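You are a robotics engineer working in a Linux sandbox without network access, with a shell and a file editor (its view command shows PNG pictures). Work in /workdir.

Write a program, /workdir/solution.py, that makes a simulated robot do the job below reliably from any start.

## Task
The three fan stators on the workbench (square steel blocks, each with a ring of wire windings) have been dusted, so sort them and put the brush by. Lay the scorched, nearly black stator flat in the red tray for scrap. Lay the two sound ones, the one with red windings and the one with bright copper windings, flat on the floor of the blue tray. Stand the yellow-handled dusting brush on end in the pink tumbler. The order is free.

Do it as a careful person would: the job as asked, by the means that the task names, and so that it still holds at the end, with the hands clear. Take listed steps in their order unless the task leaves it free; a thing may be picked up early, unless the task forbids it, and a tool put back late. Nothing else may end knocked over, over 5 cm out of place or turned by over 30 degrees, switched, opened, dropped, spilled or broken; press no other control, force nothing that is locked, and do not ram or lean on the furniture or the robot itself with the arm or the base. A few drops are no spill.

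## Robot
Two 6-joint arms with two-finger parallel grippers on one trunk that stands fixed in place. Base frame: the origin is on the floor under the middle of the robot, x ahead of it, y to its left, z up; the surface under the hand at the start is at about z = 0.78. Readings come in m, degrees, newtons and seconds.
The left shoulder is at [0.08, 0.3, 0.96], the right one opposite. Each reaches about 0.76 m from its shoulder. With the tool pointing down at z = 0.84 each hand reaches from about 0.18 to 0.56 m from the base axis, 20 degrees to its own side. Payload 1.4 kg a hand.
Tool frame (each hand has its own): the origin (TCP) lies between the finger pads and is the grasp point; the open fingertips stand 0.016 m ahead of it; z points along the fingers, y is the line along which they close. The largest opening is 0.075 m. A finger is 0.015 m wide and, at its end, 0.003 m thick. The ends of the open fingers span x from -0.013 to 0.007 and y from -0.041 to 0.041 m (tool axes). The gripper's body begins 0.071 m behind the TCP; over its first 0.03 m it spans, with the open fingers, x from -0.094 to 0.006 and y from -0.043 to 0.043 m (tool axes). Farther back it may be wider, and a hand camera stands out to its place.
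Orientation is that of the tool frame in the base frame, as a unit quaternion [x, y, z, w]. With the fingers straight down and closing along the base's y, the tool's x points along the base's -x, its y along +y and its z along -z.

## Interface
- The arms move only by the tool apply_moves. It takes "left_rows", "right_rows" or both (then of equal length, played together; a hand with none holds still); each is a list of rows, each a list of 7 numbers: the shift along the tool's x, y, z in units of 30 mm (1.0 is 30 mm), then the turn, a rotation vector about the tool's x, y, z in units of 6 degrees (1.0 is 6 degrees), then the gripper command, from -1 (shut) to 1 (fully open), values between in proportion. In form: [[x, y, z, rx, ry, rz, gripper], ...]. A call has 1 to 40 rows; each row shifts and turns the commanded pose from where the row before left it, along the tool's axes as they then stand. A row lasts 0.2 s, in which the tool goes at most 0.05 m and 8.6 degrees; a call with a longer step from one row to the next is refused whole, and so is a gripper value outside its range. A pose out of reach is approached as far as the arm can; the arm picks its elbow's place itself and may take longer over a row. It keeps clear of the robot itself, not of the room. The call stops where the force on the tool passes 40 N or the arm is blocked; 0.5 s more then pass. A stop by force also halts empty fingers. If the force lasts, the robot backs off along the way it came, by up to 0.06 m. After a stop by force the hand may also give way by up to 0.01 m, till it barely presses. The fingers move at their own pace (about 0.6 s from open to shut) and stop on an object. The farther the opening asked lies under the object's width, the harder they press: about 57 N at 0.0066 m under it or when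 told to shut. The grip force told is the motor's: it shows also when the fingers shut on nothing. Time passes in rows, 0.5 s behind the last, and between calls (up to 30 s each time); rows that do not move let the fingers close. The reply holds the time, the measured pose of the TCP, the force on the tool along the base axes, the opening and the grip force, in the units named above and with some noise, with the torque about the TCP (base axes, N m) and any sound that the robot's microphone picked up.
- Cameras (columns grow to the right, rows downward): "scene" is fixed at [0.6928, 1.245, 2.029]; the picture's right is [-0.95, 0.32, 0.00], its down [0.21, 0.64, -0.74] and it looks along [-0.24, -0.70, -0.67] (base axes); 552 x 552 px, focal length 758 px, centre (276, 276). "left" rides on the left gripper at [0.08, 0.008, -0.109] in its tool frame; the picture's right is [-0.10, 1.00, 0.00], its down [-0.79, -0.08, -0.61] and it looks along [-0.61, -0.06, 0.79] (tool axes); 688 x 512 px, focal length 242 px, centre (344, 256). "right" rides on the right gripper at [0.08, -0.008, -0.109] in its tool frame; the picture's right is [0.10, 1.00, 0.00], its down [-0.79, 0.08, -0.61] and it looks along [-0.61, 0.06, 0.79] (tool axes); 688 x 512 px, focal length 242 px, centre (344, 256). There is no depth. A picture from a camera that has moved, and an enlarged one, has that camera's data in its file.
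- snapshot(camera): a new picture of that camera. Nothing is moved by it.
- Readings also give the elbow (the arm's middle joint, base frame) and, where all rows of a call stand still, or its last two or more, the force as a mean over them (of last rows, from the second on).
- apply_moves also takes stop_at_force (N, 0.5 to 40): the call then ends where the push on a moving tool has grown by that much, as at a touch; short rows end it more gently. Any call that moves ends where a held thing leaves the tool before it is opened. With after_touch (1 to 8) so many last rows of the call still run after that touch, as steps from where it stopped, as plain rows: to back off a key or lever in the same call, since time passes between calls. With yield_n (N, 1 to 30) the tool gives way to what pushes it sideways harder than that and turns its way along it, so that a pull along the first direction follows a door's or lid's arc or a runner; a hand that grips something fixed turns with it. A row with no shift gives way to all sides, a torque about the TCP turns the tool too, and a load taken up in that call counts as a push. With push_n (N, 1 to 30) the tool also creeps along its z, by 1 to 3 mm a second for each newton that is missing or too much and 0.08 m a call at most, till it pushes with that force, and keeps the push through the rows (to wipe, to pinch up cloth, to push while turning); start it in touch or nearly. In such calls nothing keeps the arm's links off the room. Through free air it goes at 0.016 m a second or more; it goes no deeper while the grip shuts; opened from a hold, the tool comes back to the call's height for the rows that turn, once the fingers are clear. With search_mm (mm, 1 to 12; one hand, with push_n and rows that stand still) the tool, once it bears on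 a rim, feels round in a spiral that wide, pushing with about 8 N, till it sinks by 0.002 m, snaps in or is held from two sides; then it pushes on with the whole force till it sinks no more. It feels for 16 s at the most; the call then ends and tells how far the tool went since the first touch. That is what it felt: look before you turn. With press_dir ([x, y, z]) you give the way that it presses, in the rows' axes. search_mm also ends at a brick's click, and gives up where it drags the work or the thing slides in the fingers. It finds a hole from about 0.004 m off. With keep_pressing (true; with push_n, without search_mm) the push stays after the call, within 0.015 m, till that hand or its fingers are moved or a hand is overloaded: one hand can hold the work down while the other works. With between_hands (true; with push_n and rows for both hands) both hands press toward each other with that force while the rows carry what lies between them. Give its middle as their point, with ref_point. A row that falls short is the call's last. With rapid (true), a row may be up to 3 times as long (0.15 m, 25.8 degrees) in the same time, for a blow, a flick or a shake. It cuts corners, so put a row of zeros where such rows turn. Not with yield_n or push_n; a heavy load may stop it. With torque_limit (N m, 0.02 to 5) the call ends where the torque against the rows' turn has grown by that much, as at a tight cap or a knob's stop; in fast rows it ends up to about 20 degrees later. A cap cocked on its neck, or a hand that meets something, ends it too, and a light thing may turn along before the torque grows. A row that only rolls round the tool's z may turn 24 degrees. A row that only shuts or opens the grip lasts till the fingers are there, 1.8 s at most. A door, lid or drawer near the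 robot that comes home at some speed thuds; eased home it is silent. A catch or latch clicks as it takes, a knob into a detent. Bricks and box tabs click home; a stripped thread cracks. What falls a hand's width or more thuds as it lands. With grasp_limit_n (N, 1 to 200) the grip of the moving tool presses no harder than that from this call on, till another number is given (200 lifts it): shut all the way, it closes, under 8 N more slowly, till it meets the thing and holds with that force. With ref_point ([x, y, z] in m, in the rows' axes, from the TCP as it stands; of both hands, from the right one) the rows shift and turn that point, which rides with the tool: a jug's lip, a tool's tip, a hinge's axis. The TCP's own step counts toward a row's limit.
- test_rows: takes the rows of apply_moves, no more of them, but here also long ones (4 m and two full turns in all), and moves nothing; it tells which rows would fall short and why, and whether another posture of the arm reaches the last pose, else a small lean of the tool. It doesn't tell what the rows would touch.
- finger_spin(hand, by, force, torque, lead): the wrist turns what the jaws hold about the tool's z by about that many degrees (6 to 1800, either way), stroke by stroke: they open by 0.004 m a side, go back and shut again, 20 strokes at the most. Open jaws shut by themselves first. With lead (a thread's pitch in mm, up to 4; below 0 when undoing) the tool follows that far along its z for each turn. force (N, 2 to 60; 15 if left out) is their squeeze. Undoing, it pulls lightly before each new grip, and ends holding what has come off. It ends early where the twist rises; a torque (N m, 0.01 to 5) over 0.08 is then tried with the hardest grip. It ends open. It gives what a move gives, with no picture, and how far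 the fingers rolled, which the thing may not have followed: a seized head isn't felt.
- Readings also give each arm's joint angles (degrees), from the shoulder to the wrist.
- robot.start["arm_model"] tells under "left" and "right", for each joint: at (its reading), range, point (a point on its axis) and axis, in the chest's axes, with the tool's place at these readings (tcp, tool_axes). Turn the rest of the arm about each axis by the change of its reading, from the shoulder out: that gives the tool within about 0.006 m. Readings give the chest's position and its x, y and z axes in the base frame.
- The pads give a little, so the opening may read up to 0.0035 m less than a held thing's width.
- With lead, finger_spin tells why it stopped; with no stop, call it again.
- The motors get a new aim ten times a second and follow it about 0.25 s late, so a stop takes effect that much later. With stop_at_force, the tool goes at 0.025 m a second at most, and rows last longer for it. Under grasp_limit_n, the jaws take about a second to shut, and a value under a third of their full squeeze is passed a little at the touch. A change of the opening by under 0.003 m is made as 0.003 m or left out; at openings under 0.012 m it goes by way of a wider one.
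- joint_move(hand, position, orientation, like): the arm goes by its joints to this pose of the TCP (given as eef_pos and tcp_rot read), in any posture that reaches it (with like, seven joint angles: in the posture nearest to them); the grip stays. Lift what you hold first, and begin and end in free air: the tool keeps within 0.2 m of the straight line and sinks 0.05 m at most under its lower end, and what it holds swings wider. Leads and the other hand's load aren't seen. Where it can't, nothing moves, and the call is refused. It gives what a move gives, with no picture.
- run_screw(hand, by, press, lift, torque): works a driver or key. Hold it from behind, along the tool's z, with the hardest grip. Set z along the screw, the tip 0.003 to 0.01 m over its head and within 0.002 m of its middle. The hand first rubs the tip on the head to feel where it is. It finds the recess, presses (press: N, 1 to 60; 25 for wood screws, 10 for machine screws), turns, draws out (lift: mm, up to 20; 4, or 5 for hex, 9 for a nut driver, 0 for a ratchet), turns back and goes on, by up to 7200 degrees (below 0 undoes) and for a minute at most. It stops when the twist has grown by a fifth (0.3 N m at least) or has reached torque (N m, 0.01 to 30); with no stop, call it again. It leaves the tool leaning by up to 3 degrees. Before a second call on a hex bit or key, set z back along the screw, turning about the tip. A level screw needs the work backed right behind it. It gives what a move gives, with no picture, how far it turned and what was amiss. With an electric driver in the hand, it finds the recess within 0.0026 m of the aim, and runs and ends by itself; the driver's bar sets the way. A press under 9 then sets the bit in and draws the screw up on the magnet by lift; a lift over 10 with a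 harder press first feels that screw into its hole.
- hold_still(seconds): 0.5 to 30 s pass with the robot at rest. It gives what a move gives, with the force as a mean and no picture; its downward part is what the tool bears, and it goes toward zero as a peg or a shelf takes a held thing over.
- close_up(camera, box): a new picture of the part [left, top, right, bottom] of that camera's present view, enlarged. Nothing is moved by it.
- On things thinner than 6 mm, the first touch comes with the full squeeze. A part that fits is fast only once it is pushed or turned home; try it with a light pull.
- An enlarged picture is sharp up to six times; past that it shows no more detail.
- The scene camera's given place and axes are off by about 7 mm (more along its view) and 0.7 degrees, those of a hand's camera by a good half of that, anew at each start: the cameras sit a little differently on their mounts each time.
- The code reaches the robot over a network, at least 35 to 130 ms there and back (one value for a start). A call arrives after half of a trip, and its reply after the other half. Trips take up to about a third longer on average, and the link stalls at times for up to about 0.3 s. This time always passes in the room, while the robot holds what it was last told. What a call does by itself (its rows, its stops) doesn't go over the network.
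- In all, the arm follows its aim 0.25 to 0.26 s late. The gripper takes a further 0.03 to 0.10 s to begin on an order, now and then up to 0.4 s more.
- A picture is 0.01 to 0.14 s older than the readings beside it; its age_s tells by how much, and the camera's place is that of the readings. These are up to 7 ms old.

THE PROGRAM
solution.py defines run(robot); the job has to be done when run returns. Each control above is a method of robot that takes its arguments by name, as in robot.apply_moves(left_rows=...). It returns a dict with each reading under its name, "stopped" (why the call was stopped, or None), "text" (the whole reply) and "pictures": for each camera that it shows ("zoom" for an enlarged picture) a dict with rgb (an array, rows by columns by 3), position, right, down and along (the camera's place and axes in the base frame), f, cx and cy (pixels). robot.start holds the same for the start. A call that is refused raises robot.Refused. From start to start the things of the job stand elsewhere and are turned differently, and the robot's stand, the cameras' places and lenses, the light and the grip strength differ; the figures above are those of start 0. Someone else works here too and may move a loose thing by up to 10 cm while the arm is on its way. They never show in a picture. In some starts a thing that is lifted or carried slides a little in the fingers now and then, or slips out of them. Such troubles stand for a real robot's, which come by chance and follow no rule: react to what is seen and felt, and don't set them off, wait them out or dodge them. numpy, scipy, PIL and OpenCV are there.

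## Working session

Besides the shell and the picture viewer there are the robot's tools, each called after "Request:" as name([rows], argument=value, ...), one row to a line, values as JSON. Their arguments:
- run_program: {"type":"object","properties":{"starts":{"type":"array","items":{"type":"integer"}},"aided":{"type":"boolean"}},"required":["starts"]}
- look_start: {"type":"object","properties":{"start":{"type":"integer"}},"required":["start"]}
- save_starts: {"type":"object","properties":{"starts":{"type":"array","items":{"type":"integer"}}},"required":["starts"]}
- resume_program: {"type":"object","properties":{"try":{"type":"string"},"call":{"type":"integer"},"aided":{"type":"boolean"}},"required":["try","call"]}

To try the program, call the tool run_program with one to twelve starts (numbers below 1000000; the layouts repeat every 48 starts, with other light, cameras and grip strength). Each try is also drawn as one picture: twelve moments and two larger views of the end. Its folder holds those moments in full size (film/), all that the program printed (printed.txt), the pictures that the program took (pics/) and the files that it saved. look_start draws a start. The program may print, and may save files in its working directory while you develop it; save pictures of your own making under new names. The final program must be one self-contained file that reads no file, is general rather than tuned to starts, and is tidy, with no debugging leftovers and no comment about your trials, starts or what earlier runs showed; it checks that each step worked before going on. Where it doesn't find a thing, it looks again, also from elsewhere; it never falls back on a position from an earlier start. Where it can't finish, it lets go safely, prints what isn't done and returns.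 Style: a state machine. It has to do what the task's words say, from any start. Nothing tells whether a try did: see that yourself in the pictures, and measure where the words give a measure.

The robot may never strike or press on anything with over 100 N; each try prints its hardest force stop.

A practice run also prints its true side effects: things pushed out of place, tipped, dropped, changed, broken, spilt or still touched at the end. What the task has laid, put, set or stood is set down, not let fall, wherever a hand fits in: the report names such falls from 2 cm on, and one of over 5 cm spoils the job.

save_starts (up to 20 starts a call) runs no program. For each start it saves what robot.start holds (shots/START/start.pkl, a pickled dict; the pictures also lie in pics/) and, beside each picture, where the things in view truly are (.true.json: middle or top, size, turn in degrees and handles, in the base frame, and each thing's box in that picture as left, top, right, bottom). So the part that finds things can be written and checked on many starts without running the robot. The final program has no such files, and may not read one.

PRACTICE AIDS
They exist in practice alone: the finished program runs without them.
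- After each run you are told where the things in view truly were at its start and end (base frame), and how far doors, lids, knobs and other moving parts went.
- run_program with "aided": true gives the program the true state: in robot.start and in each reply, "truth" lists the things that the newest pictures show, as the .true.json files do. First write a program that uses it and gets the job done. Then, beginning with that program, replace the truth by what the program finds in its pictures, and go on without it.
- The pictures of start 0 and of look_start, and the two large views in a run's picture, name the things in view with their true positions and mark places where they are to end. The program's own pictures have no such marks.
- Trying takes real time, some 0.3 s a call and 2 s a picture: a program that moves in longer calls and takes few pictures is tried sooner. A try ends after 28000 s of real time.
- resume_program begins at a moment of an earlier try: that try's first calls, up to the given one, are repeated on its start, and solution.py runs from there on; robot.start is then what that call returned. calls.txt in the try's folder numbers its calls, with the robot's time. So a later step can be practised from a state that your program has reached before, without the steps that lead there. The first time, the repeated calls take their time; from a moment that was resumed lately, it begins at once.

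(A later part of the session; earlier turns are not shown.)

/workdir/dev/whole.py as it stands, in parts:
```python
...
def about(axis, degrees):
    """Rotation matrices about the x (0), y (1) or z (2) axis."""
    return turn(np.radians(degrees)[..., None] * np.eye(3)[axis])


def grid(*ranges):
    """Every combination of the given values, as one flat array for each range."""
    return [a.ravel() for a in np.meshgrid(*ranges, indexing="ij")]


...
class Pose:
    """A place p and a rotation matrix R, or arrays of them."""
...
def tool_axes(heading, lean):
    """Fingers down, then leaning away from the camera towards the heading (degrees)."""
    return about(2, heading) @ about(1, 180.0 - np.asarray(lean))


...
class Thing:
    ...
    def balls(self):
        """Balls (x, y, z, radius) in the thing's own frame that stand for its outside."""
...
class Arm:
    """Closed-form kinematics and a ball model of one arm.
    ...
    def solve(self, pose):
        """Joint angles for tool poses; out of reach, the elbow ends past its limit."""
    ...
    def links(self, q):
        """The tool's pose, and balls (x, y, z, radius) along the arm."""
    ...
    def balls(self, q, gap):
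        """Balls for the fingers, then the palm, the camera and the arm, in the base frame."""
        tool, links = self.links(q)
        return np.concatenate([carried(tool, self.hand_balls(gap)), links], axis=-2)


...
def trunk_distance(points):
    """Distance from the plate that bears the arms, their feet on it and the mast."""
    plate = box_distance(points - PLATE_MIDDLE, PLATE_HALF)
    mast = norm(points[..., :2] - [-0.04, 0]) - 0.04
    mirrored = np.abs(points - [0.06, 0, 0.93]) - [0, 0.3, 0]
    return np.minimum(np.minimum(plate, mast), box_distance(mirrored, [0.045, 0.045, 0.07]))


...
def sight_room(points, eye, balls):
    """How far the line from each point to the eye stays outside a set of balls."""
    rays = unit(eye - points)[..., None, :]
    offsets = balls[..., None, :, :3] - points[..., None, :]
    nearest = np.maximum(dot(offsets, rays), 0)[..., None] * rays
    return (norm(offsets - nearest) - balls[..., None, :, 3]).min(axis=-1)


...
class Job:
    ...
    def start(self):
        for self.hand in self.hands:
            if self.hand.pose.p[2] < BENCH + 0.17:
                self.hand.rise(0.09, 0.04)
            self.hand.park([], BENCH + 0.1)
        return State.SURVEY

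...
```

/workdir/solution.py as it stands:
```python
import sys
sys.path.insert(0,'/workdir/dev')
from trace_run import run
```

View /workdir/runs/028_start250/film.png

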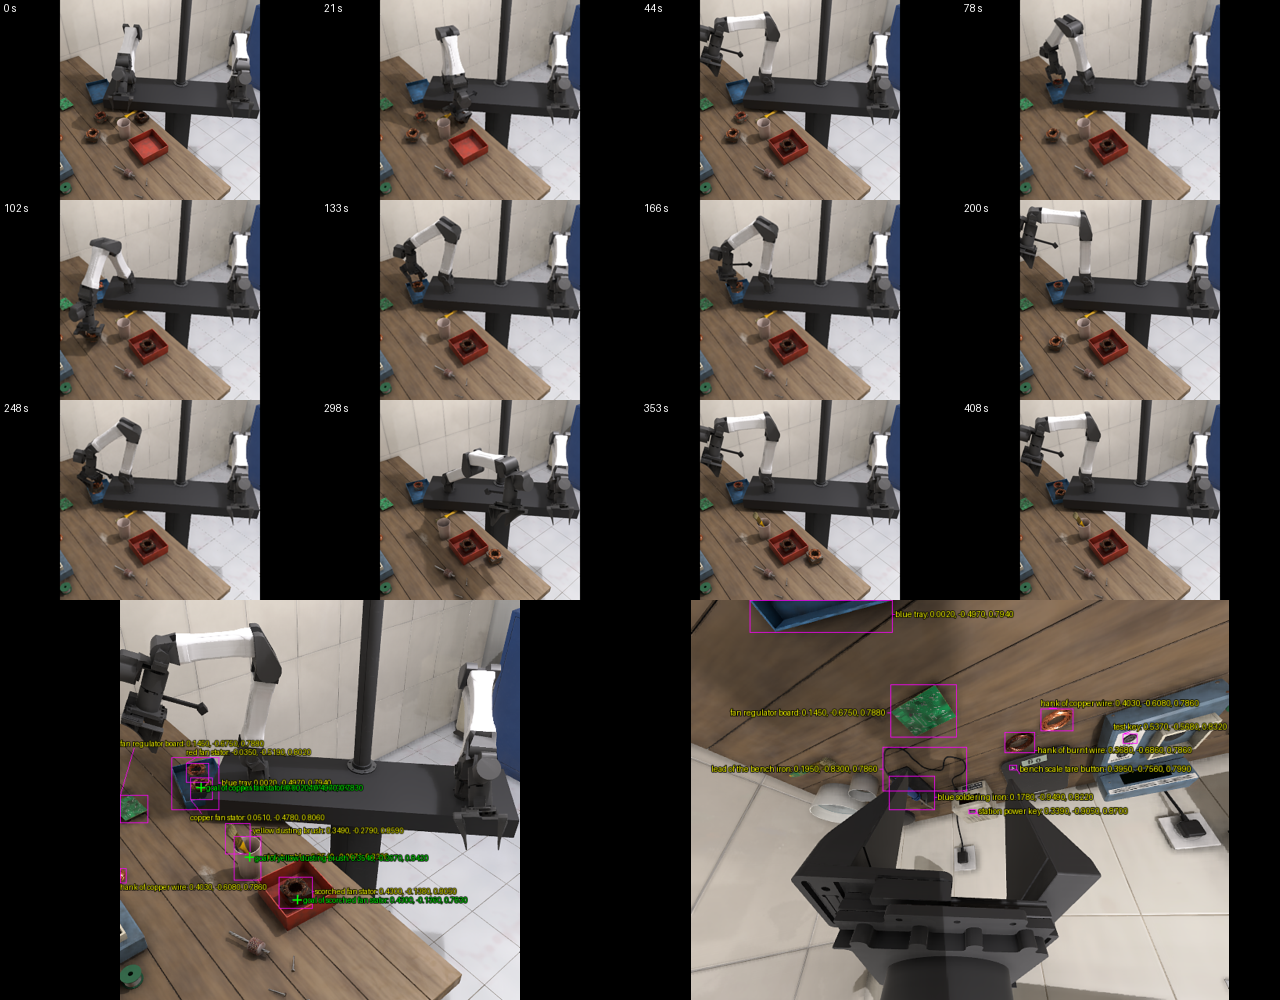

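```bash
cd /workdir/dev; python3 - <<'E'
import whole as W,numpy as np
arm=W.Arm(-1)
for q in [(-92,-18,143,41,0,12),(-101,-10,136,44,0,1),(-97,-16,137,47,10,32),(-94,-17,144,39,2,12)]:
    q=np.radians(q);b=arm.balls(q,0.062);d=W.trunk_distance(b[:,:3])-b[:,3];i=np.argsort(d)[:3];print(np.round(arm.links(q)[0].p,3),i,np.round(d[i]*1e3),np.round(b[i[0]],3))
E
cat > probe2.py <<'E'
import sys
sys.path.insert(0,'/workdir/dev')
import numpy as np, cv2, whole as W
def run(robot):
    print(robot.start['text'][:900]);print(list(robot.start))
    r=robot.hold_still(seconds=0.5)
    def show(t,r): print(t,np.round(r['right_eef_pos'],3),np.round(r['right_joint angles']),[l[:300] for l in r['text'].split('\n') if not l.startswith(('left_','right_','chest','time','truth'))][:3])
    t=robot.test_rows(right_rows=[[0.3,0,0,0,0,0,-1]]*4);print({k:str(v)[:600] for k,v in t.items() if k!='truth'})
    show('start',r)
    show('in',robot.apply_moves(right_rows=[[0.3,0,0,0,0,0,-1]]*4))
    show('out',robot.apply_moves(right_rows=[[-0.3,0,0,0,0,0,-1]]*4))
    show('out',robot.apply_moves(right_rows=[[-0.3,0,0,0,0,0,-1]]*4))
    show('in',robot.apply_moves(right_rows=[[0.3,0,0,0,0,0,-1]]*4))
    show('in',robot.apply_moves(right_rows=[[0.3,0,0,0,0,0,-1]]*4))
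E
printf "import sys\nsys.path.insert(0,'/workdir/dev')\nfrom probe2 import run\n" > ../solution.py
```

```text
[ 0.063 -0.49   0.876] [35  3  1] [16. 45. 46.] [ 0.084 -0.38   0.977  0.019]
[ 0.021 -0.502  0.88 ] [35  1  3] [35. 58. 60.] [ 0.043 -0.399  0.989  0.019]
[ 0.087 -0.505  0.903] [35  1  3] [51. 55. 58.] [ 0.121 -0.411  1.016  0.019]
[ 0.062 -0.491  0.87 ] [35  3  1] [17. 43. 46.] [ 0.083 -0.381  0.971  0.019]
```

Request:
resume_program(try="028_start250", call=107)

```text
start 250: the program ran to its end; ended at 124 s after 7 calls; force stops 0; side effects: stator b copper is still touched; picture: runs/033_start250/film.png
truly, at the start (base frame, m): scorched fan stator middle [0.228, -0.199, 0.802], turned 53.0 degrees; red tray top [0.43, -0.136, 0.783], turned -140.0 degrees; red fan stator middle [0.243, -0.425, 0.799], turned -28.0 degrees; blue tray top [0.002, -0.497, 0.783], turned 30.0 degrees; copper fan stator middle [0.385, -0.425, 0.804], turned 93.0 degrees; yellow dusting brush middle [0.201, -0.283, 0.785], turned -41.0 degrees; pink tumbler middle [0.353, -0.268, 0.829], turned -166.0 degrees; red tray middle [0.43, -0.136, 0.805], turned -140.0 degrees; blue tray middle [0.002, -0.497, 0.794], turned 30.0 degrees; hank of copper wire middle [0.403, -0.608, 0.786], turned -125.0 degrees; fan rotor middle [0.578, -0.223, 0.796], turned -115.0 degrees; fan regulator board middle [0.145, -0.675, 0.788], turned -131.0 degrees; test key middle [0.537, -0.568, 0.832], slid to -0.0 (shut 0.0, open 0.002); stator bolt middle [0.613, -0.118, 0.783], turned -175.0 degrees; tester power key middle [0.573, -0.604, 0.832], slid to -0.0 (shut 0.0, open 0.002)
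truly, at the end (base frame, m): scorched fan stator middle [0.43, -0.138, 0.805], turned 40.0 degrees; red tray top [0.43, -0.136, 0.783], turned -140.0 degrees; red fan stator middle [-0.035, -0.519, 0.802], turned 118.0 degrees; blue tray top [0.002, -0.497, 0.783], turned 30.0 degrees; copper fan stator middle [0.072, -0.48, 0.837], turned -24.0 degrees; yellow dusting brush middle [0.201, -0.283, 0.785], turned -41.0 degrees; pink tumbler middle [0.353, -0.268, 0.829], turned -166.0 degrees; blue tray middle [0.002, -0.497, 0.794], turned 30.0 degrees; fan regulator board middle [0.145, -0.675, 0.788], turned -131.0 degrees; hank of copper wire middle [0.403, -0.608, 0.786], turned -125.0 degrees; hank of burnt wire middle [0.368, -0.686, 0.786], turned -125.0 degrees; lead of the bench iron middle [0.195, -0.83, 0.786]; bench scale tare button middle [0.395, -0.756, 0.799], slid to -0.0 (shut 0.0, open 0.002)
truly, parts that move: test key slides from 0 (shut) to 2 (open) mm: -0 at the start, -0 to -0 on the way, -0 at the end; tester power key slides from 0 (shut) to 2 (open) mm: -0 at the start, -0 to -0 on the way, -0 at the end; bench scale tare button slides from 0 (shut) to 2 (open) mm: -0 at the start, -0 to -0 on the way, -0 at the end
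f_pos: [0.0518, -0.4922, 0.8686]
right_tcp_rot: [0.79, 0.6, -0.091, 0.083]
right_force: [0.8, -2.4, -4.1]
right_torque: [-0.02, 0.11, 0.02]
right_finger_gap: 0.0585
right_finger_force: 55.8
right_joint angles: [-93.7, -16.7, 0.0, 143.9, 38.7, 91.6, 11.6]
right_elbow: [0.064, -0.244, 1.213]
right hand out of reach, approached as far as the arm can: row 1 (row 1: the arm would meet the robot's body; short by 0.01 m and 2.0 degrees)
right joints allow a turn about the tool's z of: [110.0, 0.0]
chest position: [-0.0003, 0.0042, 0.96]
chest axes: [[1.0, 0.0, 0.0004], [0.0, 1.0, -0.0046], 
['stopped', 'text', 'time_s', 'left_eef_pos', 'left_tcp_rot', 'left_force', 'left_torque', 'left_finger_gap', 'left_finger_force', 'left_joint angles', 'left_elbow', 'right_eef_pos', 'right_tcp_rot', 'right_force', 'right_torque', 'right_finger_gap', 'right_finger_force', 'right_joint angles', 'right_elbow', 'right hand out of reach, approached as far as the arm can', "right joints allow a turn about the tool's z of", 'chest position', 'chest axes', 'pictures', 'arm_model']
{'stopped': 'None', 'text': "right hand would fall short: row 1, 2, 3, 4 (row 1: the arm would meet the robot's body; short by 0.009 m and 0.0 degrees; no clear posture reaches the last pose from here; it does with the tool turned by [13.0, 7.0, -2.0] degrees about the base axes)", 'right hand would fall short': "row 1, 2, 3, 4 (row 1: the arm would meet the robot's body; short by 0.009 m and 0.0 degrees; no clear posture reaches the last pose from here; it does with the tool turned by [13.0, 7.0, -2.0] degrees about the base axes)", 'pictures': '{}'}
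start [ 0.052 -0.492  0.868] [-94. -17.   0. 144.  39.  92.  12.] []
in [ 0.052 -0.492  0.868] [-94. -17.   0. 144.  39.  92.  12.] ["right hand out of reach, approached as far as the arm can: row 1 (row 1: the arm would meet the robot's body; short by 0.009 m and 0.0 degrees)", "right joints allow a turn about the tool's z of: [110.0, 0.0]"]
out [ 0.044 -0.523  0.877] [-95. -10.   0. 137.  39.  91.  10.] ["right joints allow a turn about the tool's z of: [110.0, -140.0]"]
out [ 0.033 -0.557  0.886] [-97.  -3.   0. 129.  40.  91.   9.] ["right joints allow a turn about the tool's z of: [110.0, -130.0]"]
in [ 0.041 -0.524  0.877] [-96.  -9.   0. 136.  39.  91.  10.] ["right joints allow a turn about the tool's z of: [110.0, -140.0]"]
in [ 0.053 -0.493  0.869] [-94. -17.   0. 144.  39.  91.  12.] ["right joints allow a turn about the tool's z of: [110.0, 0.0]"]
```

```bash
cd /workdir/dev; cat > t55.py <<'E'
from vt import *
import whole as W
arm=W.Arm(-1)
def pose(heading,out,z,lean):
    heading*=arm.side
    return W.Pose(arm.base+about(2,heading)@[out,0,z],W.tool_axes(heading,lean))
x,y=grid(np.arange(0.3,0.66,0.07),np.arange(-0.4,0.41,0.1));pts=np.stack([x,y,0*x+0.8],-1)
eyes=[np.array([-0.12,-0.53,1.53])]
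for az in(-105,-120,-135,-150,-165):
    for el,d in((42,1.0),(50,1.1),(60,1.05)):
        eyes.append([0.45,0,0.78]+d*np.array([np.cos(np.radians(el))*np.cos(np.radians(az)),np.cos(np.radians(el))*np.sin(np.radians(az)),np.sin(np.radians(el))]))
for P in [(70,.26,.08,25),(105,.26,.08,25),(140,.26,.08,25),(35,.26,.08,25),(70,.45,.04,15),(105,.45,.04,15),(140,.45,.04,15),(105,.45,0,0),(140,.45,0,0),(105,.5,.04,15),(140,.5,.04,15),(105,.42,0.0,-10),(140,.42,0.0,-10),(105,.42,0.04,0),(140,.42,0.04,0)]:
    q=arm.solve(pose(*P));b=arm.balls(q,0.075)
    print(P,np.degrees(q[1:4]).round(),[int((W.sight_room(pts,e,b)<0.015).sum()) for e in eyes])
print(len(pts))
E
python3 t55.py
```

```text
(70, 0.26, 0.08, 25) [-15. 104.  65.] [38, 0, 0, 0, 32, 2, 0, 51, 11, 0, 32, 13, 0, 14, 7, 0]
(105, 0.26, 0.08, 25) [-15. 104.  65.] [25, 0, 0, 0, 0, 0, 0, 39, 3, 0, 30, 12, 0, 13, 8, 1]
(140, 0.26, 0.08, 25) [-15. 104.  65.] [15, 0, 0, 0, 1, 0, 0, 25, 4, 0, 28, 10, 1, 11, 10, 2]
(35, 0.26, 0.08, 25) [-15. 104.  65.] [36, 26, 9, 3, 49, 25, 5, 47, 23, 6, 31, 16, 3, 12, 6, 0]
(70, 0.45, 0.04, 15) [41. 44. 81.] [6, 0, 0, 0, 6, 0, 0, 8, 1, 0, 3, 1, 0, 0, 0, 0]
(105, 0.45, 0.04, 15) [41. 44. 81.] [0, 0, 0, 0, 0, 0, 0, 0, 0, 0, 0, 0, 0, 0, 0, 0]
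(140, 0.45, 0.04, 15) [41. 44. 81.] [0, 0, 0, 0, 0, 0, 0, 0, 0, 0, 0, 0, 0, 0, 0, 0]
(105, 0.45, 0, 0) [ 63.  14. 103.] [0, 0, 0, 0, 0, 0, 0, 0, 0, 0, 0, 0, 0, 0, 0, 0]
(140, 0.45, 0, 0) [ 63.  14. 103.] [0, 0, 0, 0, 0, 0, 0, 0, 0, 0, 0, 0, 0, 0, 0, 0]
(105, 0.5, 0.04, 15) [58. 14. 93.] [0, 0, 0, 0, 0, 0, 0, 0, 0, 0, 0, 0, 0, 0, 0, 0]
(140, 0.5, 0.04, 15) [58. 14. 93.] [0, 0, 0, 0, 0, 0, 0, 0, 0, 0, 0, 0, 0, 0, 0, 0]
(105, 0.42, 0.0, -10) [ 65.  14. 112.] [0, 0, 0, 0, 0, 0, 0, 0, 0, 0, 0, 0, 0, 0, 0, 0]
(140, 0.42, 0.0, -10) [ 65.  14. 112.] [0, 0, 0, 0, 0, 0, 0, 0, 0, 0, 0, 0, 0, 0, 0, 0]
(105, 0.42, 0.04, 0) [ 58.  14. 108.] [0, 0, 0, 0, 0, 0, 0, 0, 0, 0, 0, 0, 0, 0, 0, 0]
(140, 0.42, 0.04, 0) [ 58.  14. 108.] [0, 0, 0, 0, 0, 0, 0, 0, 0, 0, 0, 0, 0, 0, 0, 0]
54
```

```bash
cd /workdir/dev; ls; cat build.py; cat mode.txt; wc -l p*.py
```

```text
__pycache__
brief.py
build.py
camfix.pkl
common.py
e1.py
e2.py
e3.py
e4.py
e5.py
e6.py
ed.py
exp1.py
feat0.py
fits.py
kin.py
kin2.py
mode.txt
mont.py
p1_body.py
p2_vision.py
p3_survey.py
p4_hand.py
p5_plan.py
p6_job.py
probe1.py
probe2.py
rt.py
show.py
t1.py
t10.py
t11.py
t12.py
t13.py
t14.py
t15.py
t16.py
t17.py
t18.py
t19.py
t2.py
t20.py
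t21.py
t22.py
t23.py
t24.py
t25.py
t26.py
t27.py
t28.py
t29.py
t3.py
t30.py
t31.py
t32.py
t33.py
t34.py
t35.py
t36.py
t37.py
t38.py
t39.py
t4.py
t40.py
t41.py
t42.py
t43.py
t44.py
t45.py
t46.py
t47.py
t48.py
t49.py
t5.py
t50.py
t51.py
t52.py
t53.py
t54.py
t55.py
t6.py
t7.py
t8.py
t9.py
tab.py
tab2.py
trace_run.py
vt.py
whole.py
import sys
parts=['p1_body','p2_vision','p3_survey','p4_hand','p5_plan','p6_job']
out=''
for p in parts:
    s=open(f'/workdir/dev/{p}.py').read()
    out+=s if p==parts[0] else '\n\n'+s.split('#--\n',1)[1].lstrip('\n')
open('/workdir/dev/whole.py','w').write(out)
if 'final' in sys.argv: open('/workdir/solution.py','w').write(out)
else: open('/workdir/solution.py','w').write("import sys\nsys.path.insert(0,'/workdir/dev')\nfrom trace_run import run\n")
print(len(out.splitlines()),'lines')
all
  366 p1_body.py
  406 p2_vision.py
  221 p3_survey.py
  242 p4_hand.py
  212 p5_plan.py
  412 p6_job.py
   28 probe1.py
   14 probe2.py
 1901 total
```

```bash
cd /workdir/dev; cat p1_body.py p4_hand.py
```

```text
"""Sort three fan stators into two trays and stand the dusting brush in the tumbler."""
from collections import Counter
from contextlib import suppress
from dataclasses import dataclass, replace
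from enum import Enum, auto

import cv2
import numpy as np
from scipy.optimize import linear_sum_assignment
from scipy.spatial.transform import Rotation, Slerp

UP = np.array([0.0, 0.0, 1.0])
BENCH = 0.78
FULL_GAP = 0.075

# Outer sizes of the things of the job, along their own axes.
SIZES = {
    "scorched stator": (0.062, 0.062, 0.044),
    "red stator": (0.060, 0.060, 0.038),
    "copper stator": (0.062, 0.062, 0.047),
    "brush": (0.161, 0.031, 0.010),
    "tumbler": (0.065, 0.065, 0.098),
    "red tray": (0.140, 0.140, 0.050),
    "blue tray": (0.200, 0.140, 0.028),
}
GOALS = {
    "scorched stator": "red tray",
    "red stator": "blue tray",
    "copper stator": "blue tray",
    "brush": "tumbler",
}
STATORS = [name for name in GOALS if name.endswith("stator")]
TRAY_WALL = 0.004
TRAY_FLOOR = 0.003
TUMBLER_FLOOR = 0.007

# The plate of the trunk that bears the arms.
PLATE_MIDDLE = np.array([0.041, 0.0, 0.825])
PLATE_HALF = np.array([0.121, 0.4335, 0.030])


# ---------------------------------------------------------------- geometry

def dot(a, b):
    return np.einsum("...i,...i->...", a, b)


def norm(v):
    return np.sqrt(dot(v, v))


def unit(v):
    return v / norm(v)[..., None]


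def turn(rotvec):
    """Rotation matrices of rotation vectors (radians)."""
    rotvec = np.asarray(rotvec, float)
    matrices = Rotation.from_rotvec(rotvec.reshape(-1, 3)).as_matrix()
    return matrices.reshape(rotvec.shape + (3,))


def about(axis, degrees):
    """Rotation matrices about the x (0), y (1) or z (2) axis."""
    return turn(np.radians(degrees)[..., None] * np.eye(3)[axis])


def grid(*ranges):
    """Every combination of the given values, as one flat array for each range."""
    return [a.ravel() for a in np.meshgrid(*ranges, indexing="ij")]


def ramp(value, off, on):
    """0 at off, 1 at on, and no farther."""
    return np.clip((value - off) / (on - off), 0, 1)


def circle(count, radius=1.0, z=0.0):
    angles = np.arange(count) * 2 * np.pi / count
    return np.stack([radius * np.cos(angles), radius * np.sin(angles), 0 * angles + z], axis=-1)


def frame(x, y, z):
    """The corners of a level rectangle, the first one twice."""
    return np.array([(x, y, z), (-x, y, z), (-x, -y, z), (x, -y, z), (x, y, z)])


def box_distance(points, half):
    beyond = [np.abs(points[..., i]) - size for i, size in enumerate(half)]
    outside = np.sqrt(sum(np.maximum(gap, 0) ** 2 for gap in beyond))
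    return outside + np.minimum(np.maximum.reduce(beyond), 0)


@dataclass
class Pose:
    """A place p and a rotation matrix R, or arrays of them."""
    p: np.ndarray
    R: np.ndarray

    def __matmul__(self, other):
        return Pose(self.p + dot(self.R, other.p[..., None, :]), self.R @ other.R)

    def __getitem__(self, index):
        return Pose(self.p[index], self.R[index])

    @classmethod
    def turned(cls, R):
        return cls(np.zeros(R.shape[:-1]), R)

    def flat(self):
        return Pose(self.p.reshape(-1, 3), self.R.reshape(-1, 3, 3))

    def inverse(self):
        back = np.swapaxes(self.R, -1, -2)
        return Pose(-dot(back, self.p[..., None, :]), back)

    def shifted(self, shift):
        p = self.p + shift
        return Pose(p, np.broadcast_to(self.R, p.shape + (3,)))

    def to_world(self, points):
        return self.p[..., None, :] + points @ np.swapaxes(self.R, -1, -2)

    def to_local(self, points):
        return (points - self.p) @ self.R


ORIGIN = Pose.turned(np.eye(3))


def moved(pose, changes):
    """The pose shifted (m) and turned (radians) along the base's axes."""
    return Pose(pose.p + changes[..., :3], turn(changes[..., 3:]) @ pose.R)


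def change_between(start, end):
    """The shift and turn by which one pose is moved to another."""
    return np.concatenate([end.p - start.p, Rotation.from_matrix(end.R @ start.R.T).as_rotvec()])


def within(change, metres, degrees):
    return norm(change[:3]) < metres and norm(change[3:]) < np.radians(degrees)


def maximise(worth, start, spread, rounds, count=100):
    """Evolution strategy: the best of some rounds of trials spread about a start."""
    rng = np.random.default_rng(0)
    mean, shape = np.array(start, float), np.diag(spread)
    best, best_worth = mean, -np.inf
    for _ in range(rounds):
        trials = mean + rng.normal(size=(count, len(shape))) @ shape
        trials[0], trials[1] = best, mean
        values = worth(trials)
        elite = trials[np.argsort(-values)[:count // 7]]
        best, best_worth = elite[0], values.max()
        shape = (elite - 0.5 * (mean + elite.mean(axis=0))) / np.sqrt(len(elite))
        mean = elite.mean(axis=0)
    return best, best_worth


def tool_axes(heading, lean):
    """Fingers down, then leaning away from the camera towards the heading (degrees)."""
    return about(2, heading) @ about(1, 180.0 - np.asarray(lean))


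@dataclass
class Thing:
    name: str
    pose: Pose

    @property
    def kind(self):
        return self.name.split()[-1]

    @property
    def half(self):
        return np.array(SIZES[self.name]) / 2

    def distance(self, points):
        """Signed distance of points from the thing; a tray counts by its walls only."""
        local, half = self.pose.to_local(points), self.half
        if self.kind == "tumbler":
            flat = np.stack([norm(local[..., :2]), local[..., 2]], axis=-1)
            return box_distance(flat, half[1:])
        if self.kind == "tray":
            wall = box_distance(local[..., :2], half[:2] - TRAY_WALL / 2)
            return box_distance(np.stack([wall, local[..., 2]], axis=-1), [TRAY_WALL / 2, half[2]])
        return box_distance(local, half - 0.004) - 0.004

    def balls(self):
        """Balls (x, y, z, radius) in the thing's own frame that stand for its outside."""
        if self.kind == "brush":
            x = np.linspace(-0.0755, 0.0755, 9)
            return np.stack([x, 0 * x, 0 * x, 0 * x + 0.005], axis=-1)
        side, ring = self.half[0] - 0.009, self.half[2] - 0.009
        centres = [frame(side, side, 0)[:4], circle(8, side, ring), circle(8, side, -ring)]
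        return np.insert(np.concatenate(centres), 3, 0.009, axis=1)

    @property
    def bottom(self):
        """The height of its lowest point."""
        return lowest(carried(self.pose, self.balls())) if self.name in GOALS else (
            self.pose.p[..., 2] - self.half[2])

    @property
    def is_flat(self):
        return abs(self.pose.R[2, 2]) > 0.99

    @property
    def foot(self):
        """The middle of a stator's lower face or a standing brush's lower end; else its middle."""
        axis = 0 if self.kind == "brush" else 2
        return self.pose.p - self.pose.R[:, axis] * np.round(self.pose.R[2, axis]) * self.half[axis]

    def resting(self, floor, way=UP):
        """The thing slid along a way till it touches a floor."""
        shift = np.multiply.outer(floor - self.bottom, way / way[2])
        return Thing(self.name, self.pose.shifted(shift))

    def holds(self, thing):
        """Whether this tray or tumbler has the thing in it as the job asks."""
        if self.kind == "tumbler":
            return abs(thing.pose.R[2, 0]) > 0.8 and self.distance(thing.foot) < 0.003
        inside = box_distance(self.pose.to_local(thing.pose.p), self.half[:2] - 0.028) < 0
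        return inside and thing.is_flat

    def spun(self, degrees, axis=UP):
        return Thing(self.name, Pose(self.pose.p, turn(np.radians(degrees) * axis) @ self.pose.R))


def floor_at(point, things):
    """The height of the bench, or of a tray's floor, under a point."""
    in_tray = any(thing.kind == "tray" and box_distance(thing.pose.to_local(point), thing.half[:2]) < 0
                  for thing in things)
    return BENCH + TRAY_FLOOR * in_tray


# ---------------------------------------------------------------- the robot's body

class Arm:
    """Closed-form kinematics and a ball model of one arm.

    Joints: swing, shoulder, elbow, wrist pitch, wrist yaw, roll (radians).
    """
    UPPER, FORE, WRIST, HAND = 0.264, 0.2522, 0.0741, 0.1662
    SHOULDER_OFFSET, TCP_OFFSET, CRANK = 0.02, 0.0441, 0.2402

    # One finger in the tool's axes: x, z and half of its thickness there.
    FINGER = np.array([
        (-0.005, 0.0135, 0.002), (0.005, 0.0135, 0.002), (-0.011, 0, 0.004), (0.003, 0, 0.004),
        (-0.025, -0.02, 0.007), (0, -0.02, 0.007), (-0.045, -0.04, 0.01), (-0.024, -0.04, 0.01),
        (-0.003, -0.04, 0.01), (-0.082, -0.06, 0.013), (-0.045, -0.06, 0.013),
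        (-0.006, -0.06, 0.013)])
    PALM = np.array([
        (-0.082, -0.031, -0.08, 0.013), (-0.082, 0.031, -0.08, 0.013), (-0.082, 0, -0.09, 0.02),
        (-0.006, -0.031, -0.08, 0.013), (-0.006, 0.031, -0.08, 0.013), (-0.006, 0, -0.08, 0.013),
        (-0.044, 0, -0.1, 0.033), (-0.044, 0, -0.14, 0.033), (-0.044, 0, -0.175, 0.035),
        (0.015, 0, -0.126, 0.01), (0.045, 0, -0.126, 0.012), (0.085, 0, -0.125, 0.019)])

    def __init__(self, side):
        self.side = side
        self.base = np.array([0.06, 0.3 * side, 0.96])
        self.low = np.radians([-148, -88, 34, -88, -88, -118])
        self.high = np.radians([148, 118, 175, 88, 88, 118])

    def solve(self, pose):
        """Joint angles for tool poses; out of reach, the elbow ends past its limit."""
        x, z = pose.R[..., 0], pose.R[..., 2]
        wrist = pose.p - self.HAND * z - self.TCP_OFFSET * x - self.base
        swing = np.arctan2(wrist[..., 1], wrist[..., 0])
        out = np.stack([np.cos(swing), np.sin(swing), 0 * swing], axis=-1)
        slope = np.arctan2(dot(z, out), z[..., 2]) % (2 * np.pi)
        r = dot(wrist, out) - self.SHOULDER_OFFSET - self.WRIST * np.sin(slope)
        h = wrist[..., 2] - self.WRIST * np.cos(slope)
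        cosine = (r * r + h * h - self.UPPER ** 2 - self.FORE ** 2) / (2 * self.UPPER * self.FORE)
        bend = np.arccos(np.clip(cosine, -1, 1))
        shoulder = np.arctan2(r, h) - np.arctan2(self.FORE * np.sin(bend),
                                                 self.UPPER + self.FORE * np.cos(bend))
        elbow = bend + self.CRANK
        yaw = np.arcsin(np.clip(dot(z, np.cross(UP, out)), -1, 1))
        unrolled = np.cos(slope)[..., None] * out - np.sin(slope)[..., None] * UP
        roll = np.arctan2(dot(x, np.cross(z, unrolled)), dot(x, unrolled))
        return np.stack([swing, shoulder, elbow, slope - shoulder - elbow, yaw, roll], axis=-1)

    def within_reach(self, poses):
        """The poses, drawn in where they would stretch the arm so straight that it locks."""
        step = 0.002 * unit((self.base - poses.p) * [1, 1, 0])
        for _ in range(40):
            stretched = self.solve(poses)[..., 2:3] < np.radians(29)
            if not stretched.any():
                break
            poses = poses.shifted(step * stretched)
        return poses

    def slack(self, q):
        """Degrees to the nearest joint limit; negative for postures that can't be had."""
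        return np.degrees(np.minimum(q - self.low, self.high - q).min(axis=-1))

    def links(self, q):
        """The tool's pose, and balls (x, y, z, radius) along the arm."""
        swing, shoulder, elbow, pitch, yaw, roll = np.moveaxis(q, -1, 0)
        out = np.stack([np.cos(swing), np.sin(swing), 0 * swing], axis=-1)

        def sloping(angle):
            return np.sin(angle)[..., None] * out + np.cos(angle)[..., None] * UP

        slope = shoulder + elbow + pitch
        at_shoulder = self.base + self.SHOULDER_OFFSET * out
        at_elbow = at_shoulder + self.UPPER * sloping(shoulder)
        at_pitch = at_elbow + self.FORE * sloping(shoulder + elbow - self.CRANK)
        at_wrist = at_pitch + self.WRIST * sloping(slope)
        z = np.cos(yaw)[..., None] * sloping(slope) + np.sin(yaw)[..., None] * np.cross(UP, out)
        unrolled = sloping(slope + np.pi / 2)
        x = np.cos(roll)[..., None] * unrolled + np.sin(roll)[..., None] * np.cross(z, unrolled)
        tool = Pose(at_wrist + self.HAND * z + self.TCP_OFFSET * x,
                    np.stack([x, np.cross(z, x), z], axis=-1))
        centres = [at_elbow + (at_pitch - at_elbow) * t for t in np.linspace(0, 1, 5)]
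        centres += [0.3 * at_shoulder + 0.7 * at_elbow, at_wrist - 0.055 * unrolled]
        centres = np.stack(centres, axis=-2)
        return tool, np.concatenate([centres, np.full(centres.shape[:-1] + (1,), 0.048)], axis=-1)

    def hand_balls(self, gap):
        x, z, r = self.FINGER.T
        fingers = [np.stack([x, sign * (gap / 2 + r), z, r], axis=-1) for sign in (-1, 1)]
        return np.concatenate(fingers + [self.PALM])

    def balls(self, q, gap):
        """Balls for the fingers, then the palm, the camera and the arm, in the base frame."""
        tool, links = self.links(q)
        return np.concatenate([carried(tool, self.hand_balls(gap)), links], axis=-2)


def carried(pose, balls):
    """Balls given in a moving frame, at that frame's poses."""
    centres = pose.to_world(balls[:, :3])
    radii = np.broadcast_to(balls[:, 3:], centres.shape[:-1] + (1,))
    return np.concatenate([centres, radii], axis=-1)


def trunk_distance(points):
    """Distance from the plate that bears the arms, their feet on it and the mast."""
    plate = box_distance(points - PLATE_MIDDLE, PLATE_HALF)
    mast = norm(points[..., :2] - [-0.04, 0]) - 0.04
    mirrored = np.abs(points - [0.06, 0, 0.93]) - [0, 0.3, 0]
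    return np.minimum(np.minimum(plate, mast), box_distance(mirrored, [0.045, 0.045, 0.07]))


def lowest(balls):
    return (balls[..., 2] - balls[..., 3]).min(axis=-1)


def clearance(balls, things, berth=0.007):
    """The least room between sets of balls and the trunk or the things; the tumbler gets a berth."""
    points = balls[..., :3]
    room = trunk_distance(points)
    for thing in things:
        room = np.minimum(room, thing.distance(points) - berth * (thing.kind == "tumbler"))
    return (room - balls[..., 3]).min(axis=-1)


def sight_room(points, eye, balls):
    """How far the line from each point to the eye stays outside a set of balls."""
    rays = unit(eye - points)[..., None, :]
    offsets = balls[..., None, :, :3] - points[..., None, :]
    nearest = np.maximum(dot(offsets, rays), 0)[..., None] * rays
    return (norm(offsets - nearest) - balls[..., None, :, 3]).min(axis=-1)
from p3_survey import *
#--

# ---------------------------------------------------------------- moving

class Stopped(Exception):
    """A move ended early: by force, by a blocked arm or because the load was lost."""


class Hand:
    """One arm with its gripper and camera.

    The pose that the motors state is not quite the true one: error is the difference, as last
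    seen. The soft joints lag and sag: trim is how far the command leads for that.
    """
    PARKINGS = (70.0, 105.0, 140.0, 35.0)
    TRIM_LOW = np.array([-0.025, -0.025, -0.022, -0.1, -0.1, -0.1])
    TRIM_HIGH = np.array([0.025, 0.025, 0.045, 0.1, 0.1, 0.1])

    def __init__(self, robot, name):
        self.robot, self.name = robot, name
        self.arm = Arm(1 if name == "left" else -1)
        self.reading = robot.start
        self.command = self.stated
        self.error, self.trim = np.zeros(6), np.zeros(6)
        self.opening = FULL_GAP
        self.held = None
        self.parking, self.parked = self.PARKINGS[0], False
        self.camera = Camera(robot, name, self)

    @property
    def stated(self):
        quaternion = self.reading[self.name + "_tcp_rot"]
        return Pose(np.array(self.reading[self.name + "_eef_pos"]),
                    Rotation.from_quat(quaternion).as_matrix())

    @property
    def pose(self):
        return moved(self.stated, self.error)

    @property
    def gap(self):
        return self.reading[self.name + "_finger_gap"]

    @property
    def load(self):
        """The held thing in the base frame; held itself is in the tool's."""
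        return Thing(self.held.name, self.pose @ self.held.pose)

    def balls(self):
        balls = self.arm.balls(self.arm.solve(self.stated), self.gap)
        return carried(self.pose @ self.stated.inverse(), balls)

    def play(self, rows):
        grip = 2 * self.opening / FULL_GAP - 1
        rows = [[*(float(value) for value in row), grip] for row in rows]
        for first in range(0, len(rows), 40):
            try:
                self.reading = self.robot.apply_moves(**{self.name + "_rows": rows[first:first + 40]})
                reason = self.reading["stopped"]
            except self.robot.Refused as refusal:
                reason = str(refusal)
            if reason:
                self.command, self.trim = self.stated, np.zeros(6)
                raise Stopped(reason)

    def grip(self, opening):
        self.opening = opening
        self.play([np.zeros(6)])

    def follow(self, path, stride):
        """Lead the tool through some poses, easing in and out, by at most a stride a row."""
        self.parked = False
        aims = self.arm.within_reach(moved(moved(path, -self.error), self.trim))
        places = np.concatenate([self.command.p[None], aims.p])
        turns = Rotation.from_matrix(np.concatenate([self.command.R[None], aims.R]))
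        spans = np.maximum(norm(np.diff(places, axis=0)) / stride,
                           (turns[:-1].inv() * turns[1:]).magnitude() / np.radians(8))
        knots = np.concatenate([[0], np.cumsum(spans + 1e-6)])
        shares = np.linspace(0, 1, int(np.ceil(1.4 * knots[-1])) + 1)
        times = np.clip(shares - 0.4 * np.sin(2 * np.pi * shares) / (2 * np.pi), 0, 1) * knots[-1]
        poses = Pose(np.stack([np.interp(times, knots, axis) for axis in places.T], axis=-1),
                     Slerp(knots, turns)(times).as_matrix())
        steps = poses[:-1].inverse() @ poses[1:]
        self.command = poses[-1]
        self.play(np.hstack([steps.p / 0.03, np.degrees(Rotation.from_matrix(steps.R).as_rotvec()) / 6]))

    def go(self, pose, stride=0.02):
        self.follow(pose[None], stride)

    def settle(self, pose, tolerance, rounds=5):
        """Trim the command till the tool is at a pose, less nicely in height; tells if it came near."""
        weights = np.array([1, 1, 0.4, 1, 1, 1])
        for _ in range(rounds):
            lack = change_between(self.pose, pose)
            if within(lack * weights, tolerance, 2.0):
                return True
            self.trim = np.clip(self.trim + lack, self.TRIM_LOW, self.TRIM_HIGH)
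            self.go(pose)
        return within(change_between(self.pose, pose) * weights, tolerance + 0.003, 4.0)

    def reach(self, pose, tolerance, stride=0.02):
        self.go(pose, stride)
        return self.settle(pose, tolerance)

    def rise(self, height, stride):
        """Go up with empty fingers."""
        self.trim = np.zeros(6)
        self.go(self.pose.shifted(height * UP), stride)

    def touch_down(self, pose, stride):
        """Go down to a pose and on till something bears the tool; tells how high over it that is.

        Well above the pose, one halt may be no more than the joints' friction.
        """
        self.go(pose, stride)
        halts = 0
        for _ in range(6):
            height = self.pose.p[2]
            self.trim[2] -= 0.006
            self.go(pose)
            halts = halts + 1 if height - self.pose.p[2] < 0.002 else 0
            if halts >= (2 if height > pose.p[2] + 0.005 else 1):
                break
        return self.pose.p[2] - pose.p[2]

    def travel(self, goal, things, floor=BENCH):
        """Go to a pose round the things: an empty hand keeps high, a load stays low."""
        self.error = np.zeros(6)
        if not self.held:
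            self.trim = np.zeros(6)
        first, last = self.arm.solve(self.stated), self.arm.solve(goal)
        straight = np.linspace(first, last, 4)
        shares = np.linspace(0, 1, 8)[1:, None]
        weights = np.array([1, 1, 1, 0.6, 0.4, 0.3])

        def route(detours):
            both, apart = detours[:, :6], detours[:, 6:]
            nodes = straight + np.stack([0 * both, both + apart, both - apart, 0 * both], axis=1)
            nodes[:, 1:3] = np.clip(nodes[:, 1:3], self.arm.low + 0.05, self.arm.high - 0.05)
            legs = np.diff(nodes, axis=1)
            return (nodes[:, :-1, None] + legs[:, :, None] * shares).reshape(len(nodes), -1, 6), legs

        def worth(detours):
            q, legs = route(detours)
            balls = self.arm.balls(q, self.gap)
            if self.held:
                load = carried(self.arm.links(q)[0] @ self.held.pose, self.held.balls())
                balls = np.concatenate([balls, load], axis=-2)
            height = lowest(balls) - floor
            room = np.minimum(clearance(balls, things, berth=0.025), height - 0.01)
            cost = 12 * np.maximum(1 - room / 0.035, 0) ** 2
            cost += 1.5 * ramp(height, 0.05, 0.2) if self.held else 1.5 * ramp(height, 0.13, 0.03)
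            lengths = norm(legs * weights)
            along = np.repeat(lengths, len(shares), axis=1) + 0.1
            return -(cost * along).sum(axis=1) / len(shares) - (lengths + 0.5 * lengths ** 2).sum(axis=1)

        detour, _ = maximise(worth, np.zeros(12), np.repeat([0.25, 0.12], 6), 12, 70)
        self.follow(self.arm.links(route(detour[None])[0][0])[0], 0.035 if self.held else 0.048)

    def parking_pose(self, heading):
        heading *= self.arm.side
        return Pose(self.arm.base + about(2, heading) @ [0.26, 0, 0.08], tool_axes(heading, 25.0))

    def choose_parking(self, things, eye):
        """Change to a parking place that hides less of the things from the scene camera."""
        points = np.concatenate([thing.pose.to_world(circle(8) * thing.half) for thing in things])

        def hidden(heading):
            balls = self.arm.balls(self.arm.solve(self.parking_pose(heading)), FULL_GAP)
            return (sight_room(points, eye, balls) < 0.01).sum()

        best = min(self.PARKINGS, key=hidden)
        if hidden(best) < hidden(self.parking) - 1:
            self.parking, self.parked = best, False

    def park(self, things, floor=BENCH):
        """Swing out to the side, clear of the scene camera's view and of the other arm."""
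        if not self.parked:
            self.opening = FULL_GAP
            self.travel(self.parking_pose(self.parking), things, floor)
            if not within(change_between(self.stated, self.command), 0.03, 6.0):
                self.command = self.stated
            self.parked = True

    def vantage(self, pose, thing):
        """A level tool's pose, rolled and drawn back so that its camera shows a thing below."""
        roll, pitch, back = grid([-90.0, 90.0], np.arange(0, 31, 10.0), np.arange(0, 0.13, 0.02))
        poses = pose @ Pose(np.outer(back, -UP), about(1, pitch) @ about(2, roll))
        aside, _, ahead = ((poses @ self.camera.seat).inverse() @ thing.pose).p.T
        q = self.arm.solve(poses)
        costs = (norm((q - self.arm.solve(pose))[:, :5]) + 4 * ramp(self.arm.slack(q), 5, -15)
                 + 3 * ramp(np.abs(aside) / ahead, 0.85, 1.5))
        return poses[costs.argmin()]

    def sight(self, thing, others, doubt, limit):
        """Put the hand's error right, up to a limit, by a look at a thing whose place is known.

        Gives the thing as seen, or None, and whether it was where it should be.
        """
        view = self.camera.view(thing, min(doubt.reach, 0.05), others)
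        if view is None:
            return None, False
        if thing.kind == "tumbler":
            guesses = [thing.resting(BENCH + step * doubt.height) for step in range(-3, 4)]
        else:
            guesses = [thing.spun(sign * doubt.spin) for sign in (-1, 1)]
        seen, match = fit(view, guesses, doubt)
        if match < SEEN[thing.kind]:
            return None, False
        error = change_between(self.stated, thing.pose @ seen.pose.inverse() @ self.pose)
        in_place = within(error - self.error, limit, 14.0)
        if in_place:
            self.error = error
        return seen, in_place

    def look_at_load(self):
        """Notice if the held thing has clearly slid or swung between the fingers."""
        view = self.camera.view(self.load, 0.025)
        if view:
            self.held = seat_in_hand(view, self.pose, self.held)


def seat_in_hand(view, tool, held):
    """A held thing in the tool's frame as a view shows it; unchanged unless that is clearly better."""
    pad = Pose(np.array([0.0, 0.0, 0.011 * (held.kind == "brush")]), np.eye(3))
    axes = tool.R[:, [2, 0, 1]]

    def fitted(swings, doubt):
        turns = [pad @ Pose.turned(about(1, swing)) @ pad.inverse() for swing in swings]
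        thing, match = fit(view, [Thing(held.name, tool @ swing @ held.pose) for swing in turns], doubt, axes)
        thing = Thing(held.name, tool.inverse() @ thing.pose)
        return thing, match if thing.distance(pad.p) < 0.008 else 0.0

    unmoved, match = fitted([0.0], Doubt(0.0, 0.0005, 0.0005, 0.5, 0.5))
    options = [(held, SEEN[held.kind]), (unmoved if held.kind == "brush" else held, match + 0.12)]
    swings = np.arange(-60, 61, 10.0)
    for turns, reach, spin, oddness in (([0.0], 0.05, 1.5, 0.0), (swings, 0.0, 4.0, 0.03),
                                        (swings, 0.03, 4.0, 0.1)):
        thing, match = fitted(turns, Doubt(reach, 0.004 if reach else 0.001, 0.001, 1.5, spin))
        options.append((thing, match - oddness))
    return max(options, key=lambda option: option[1])[0]
```

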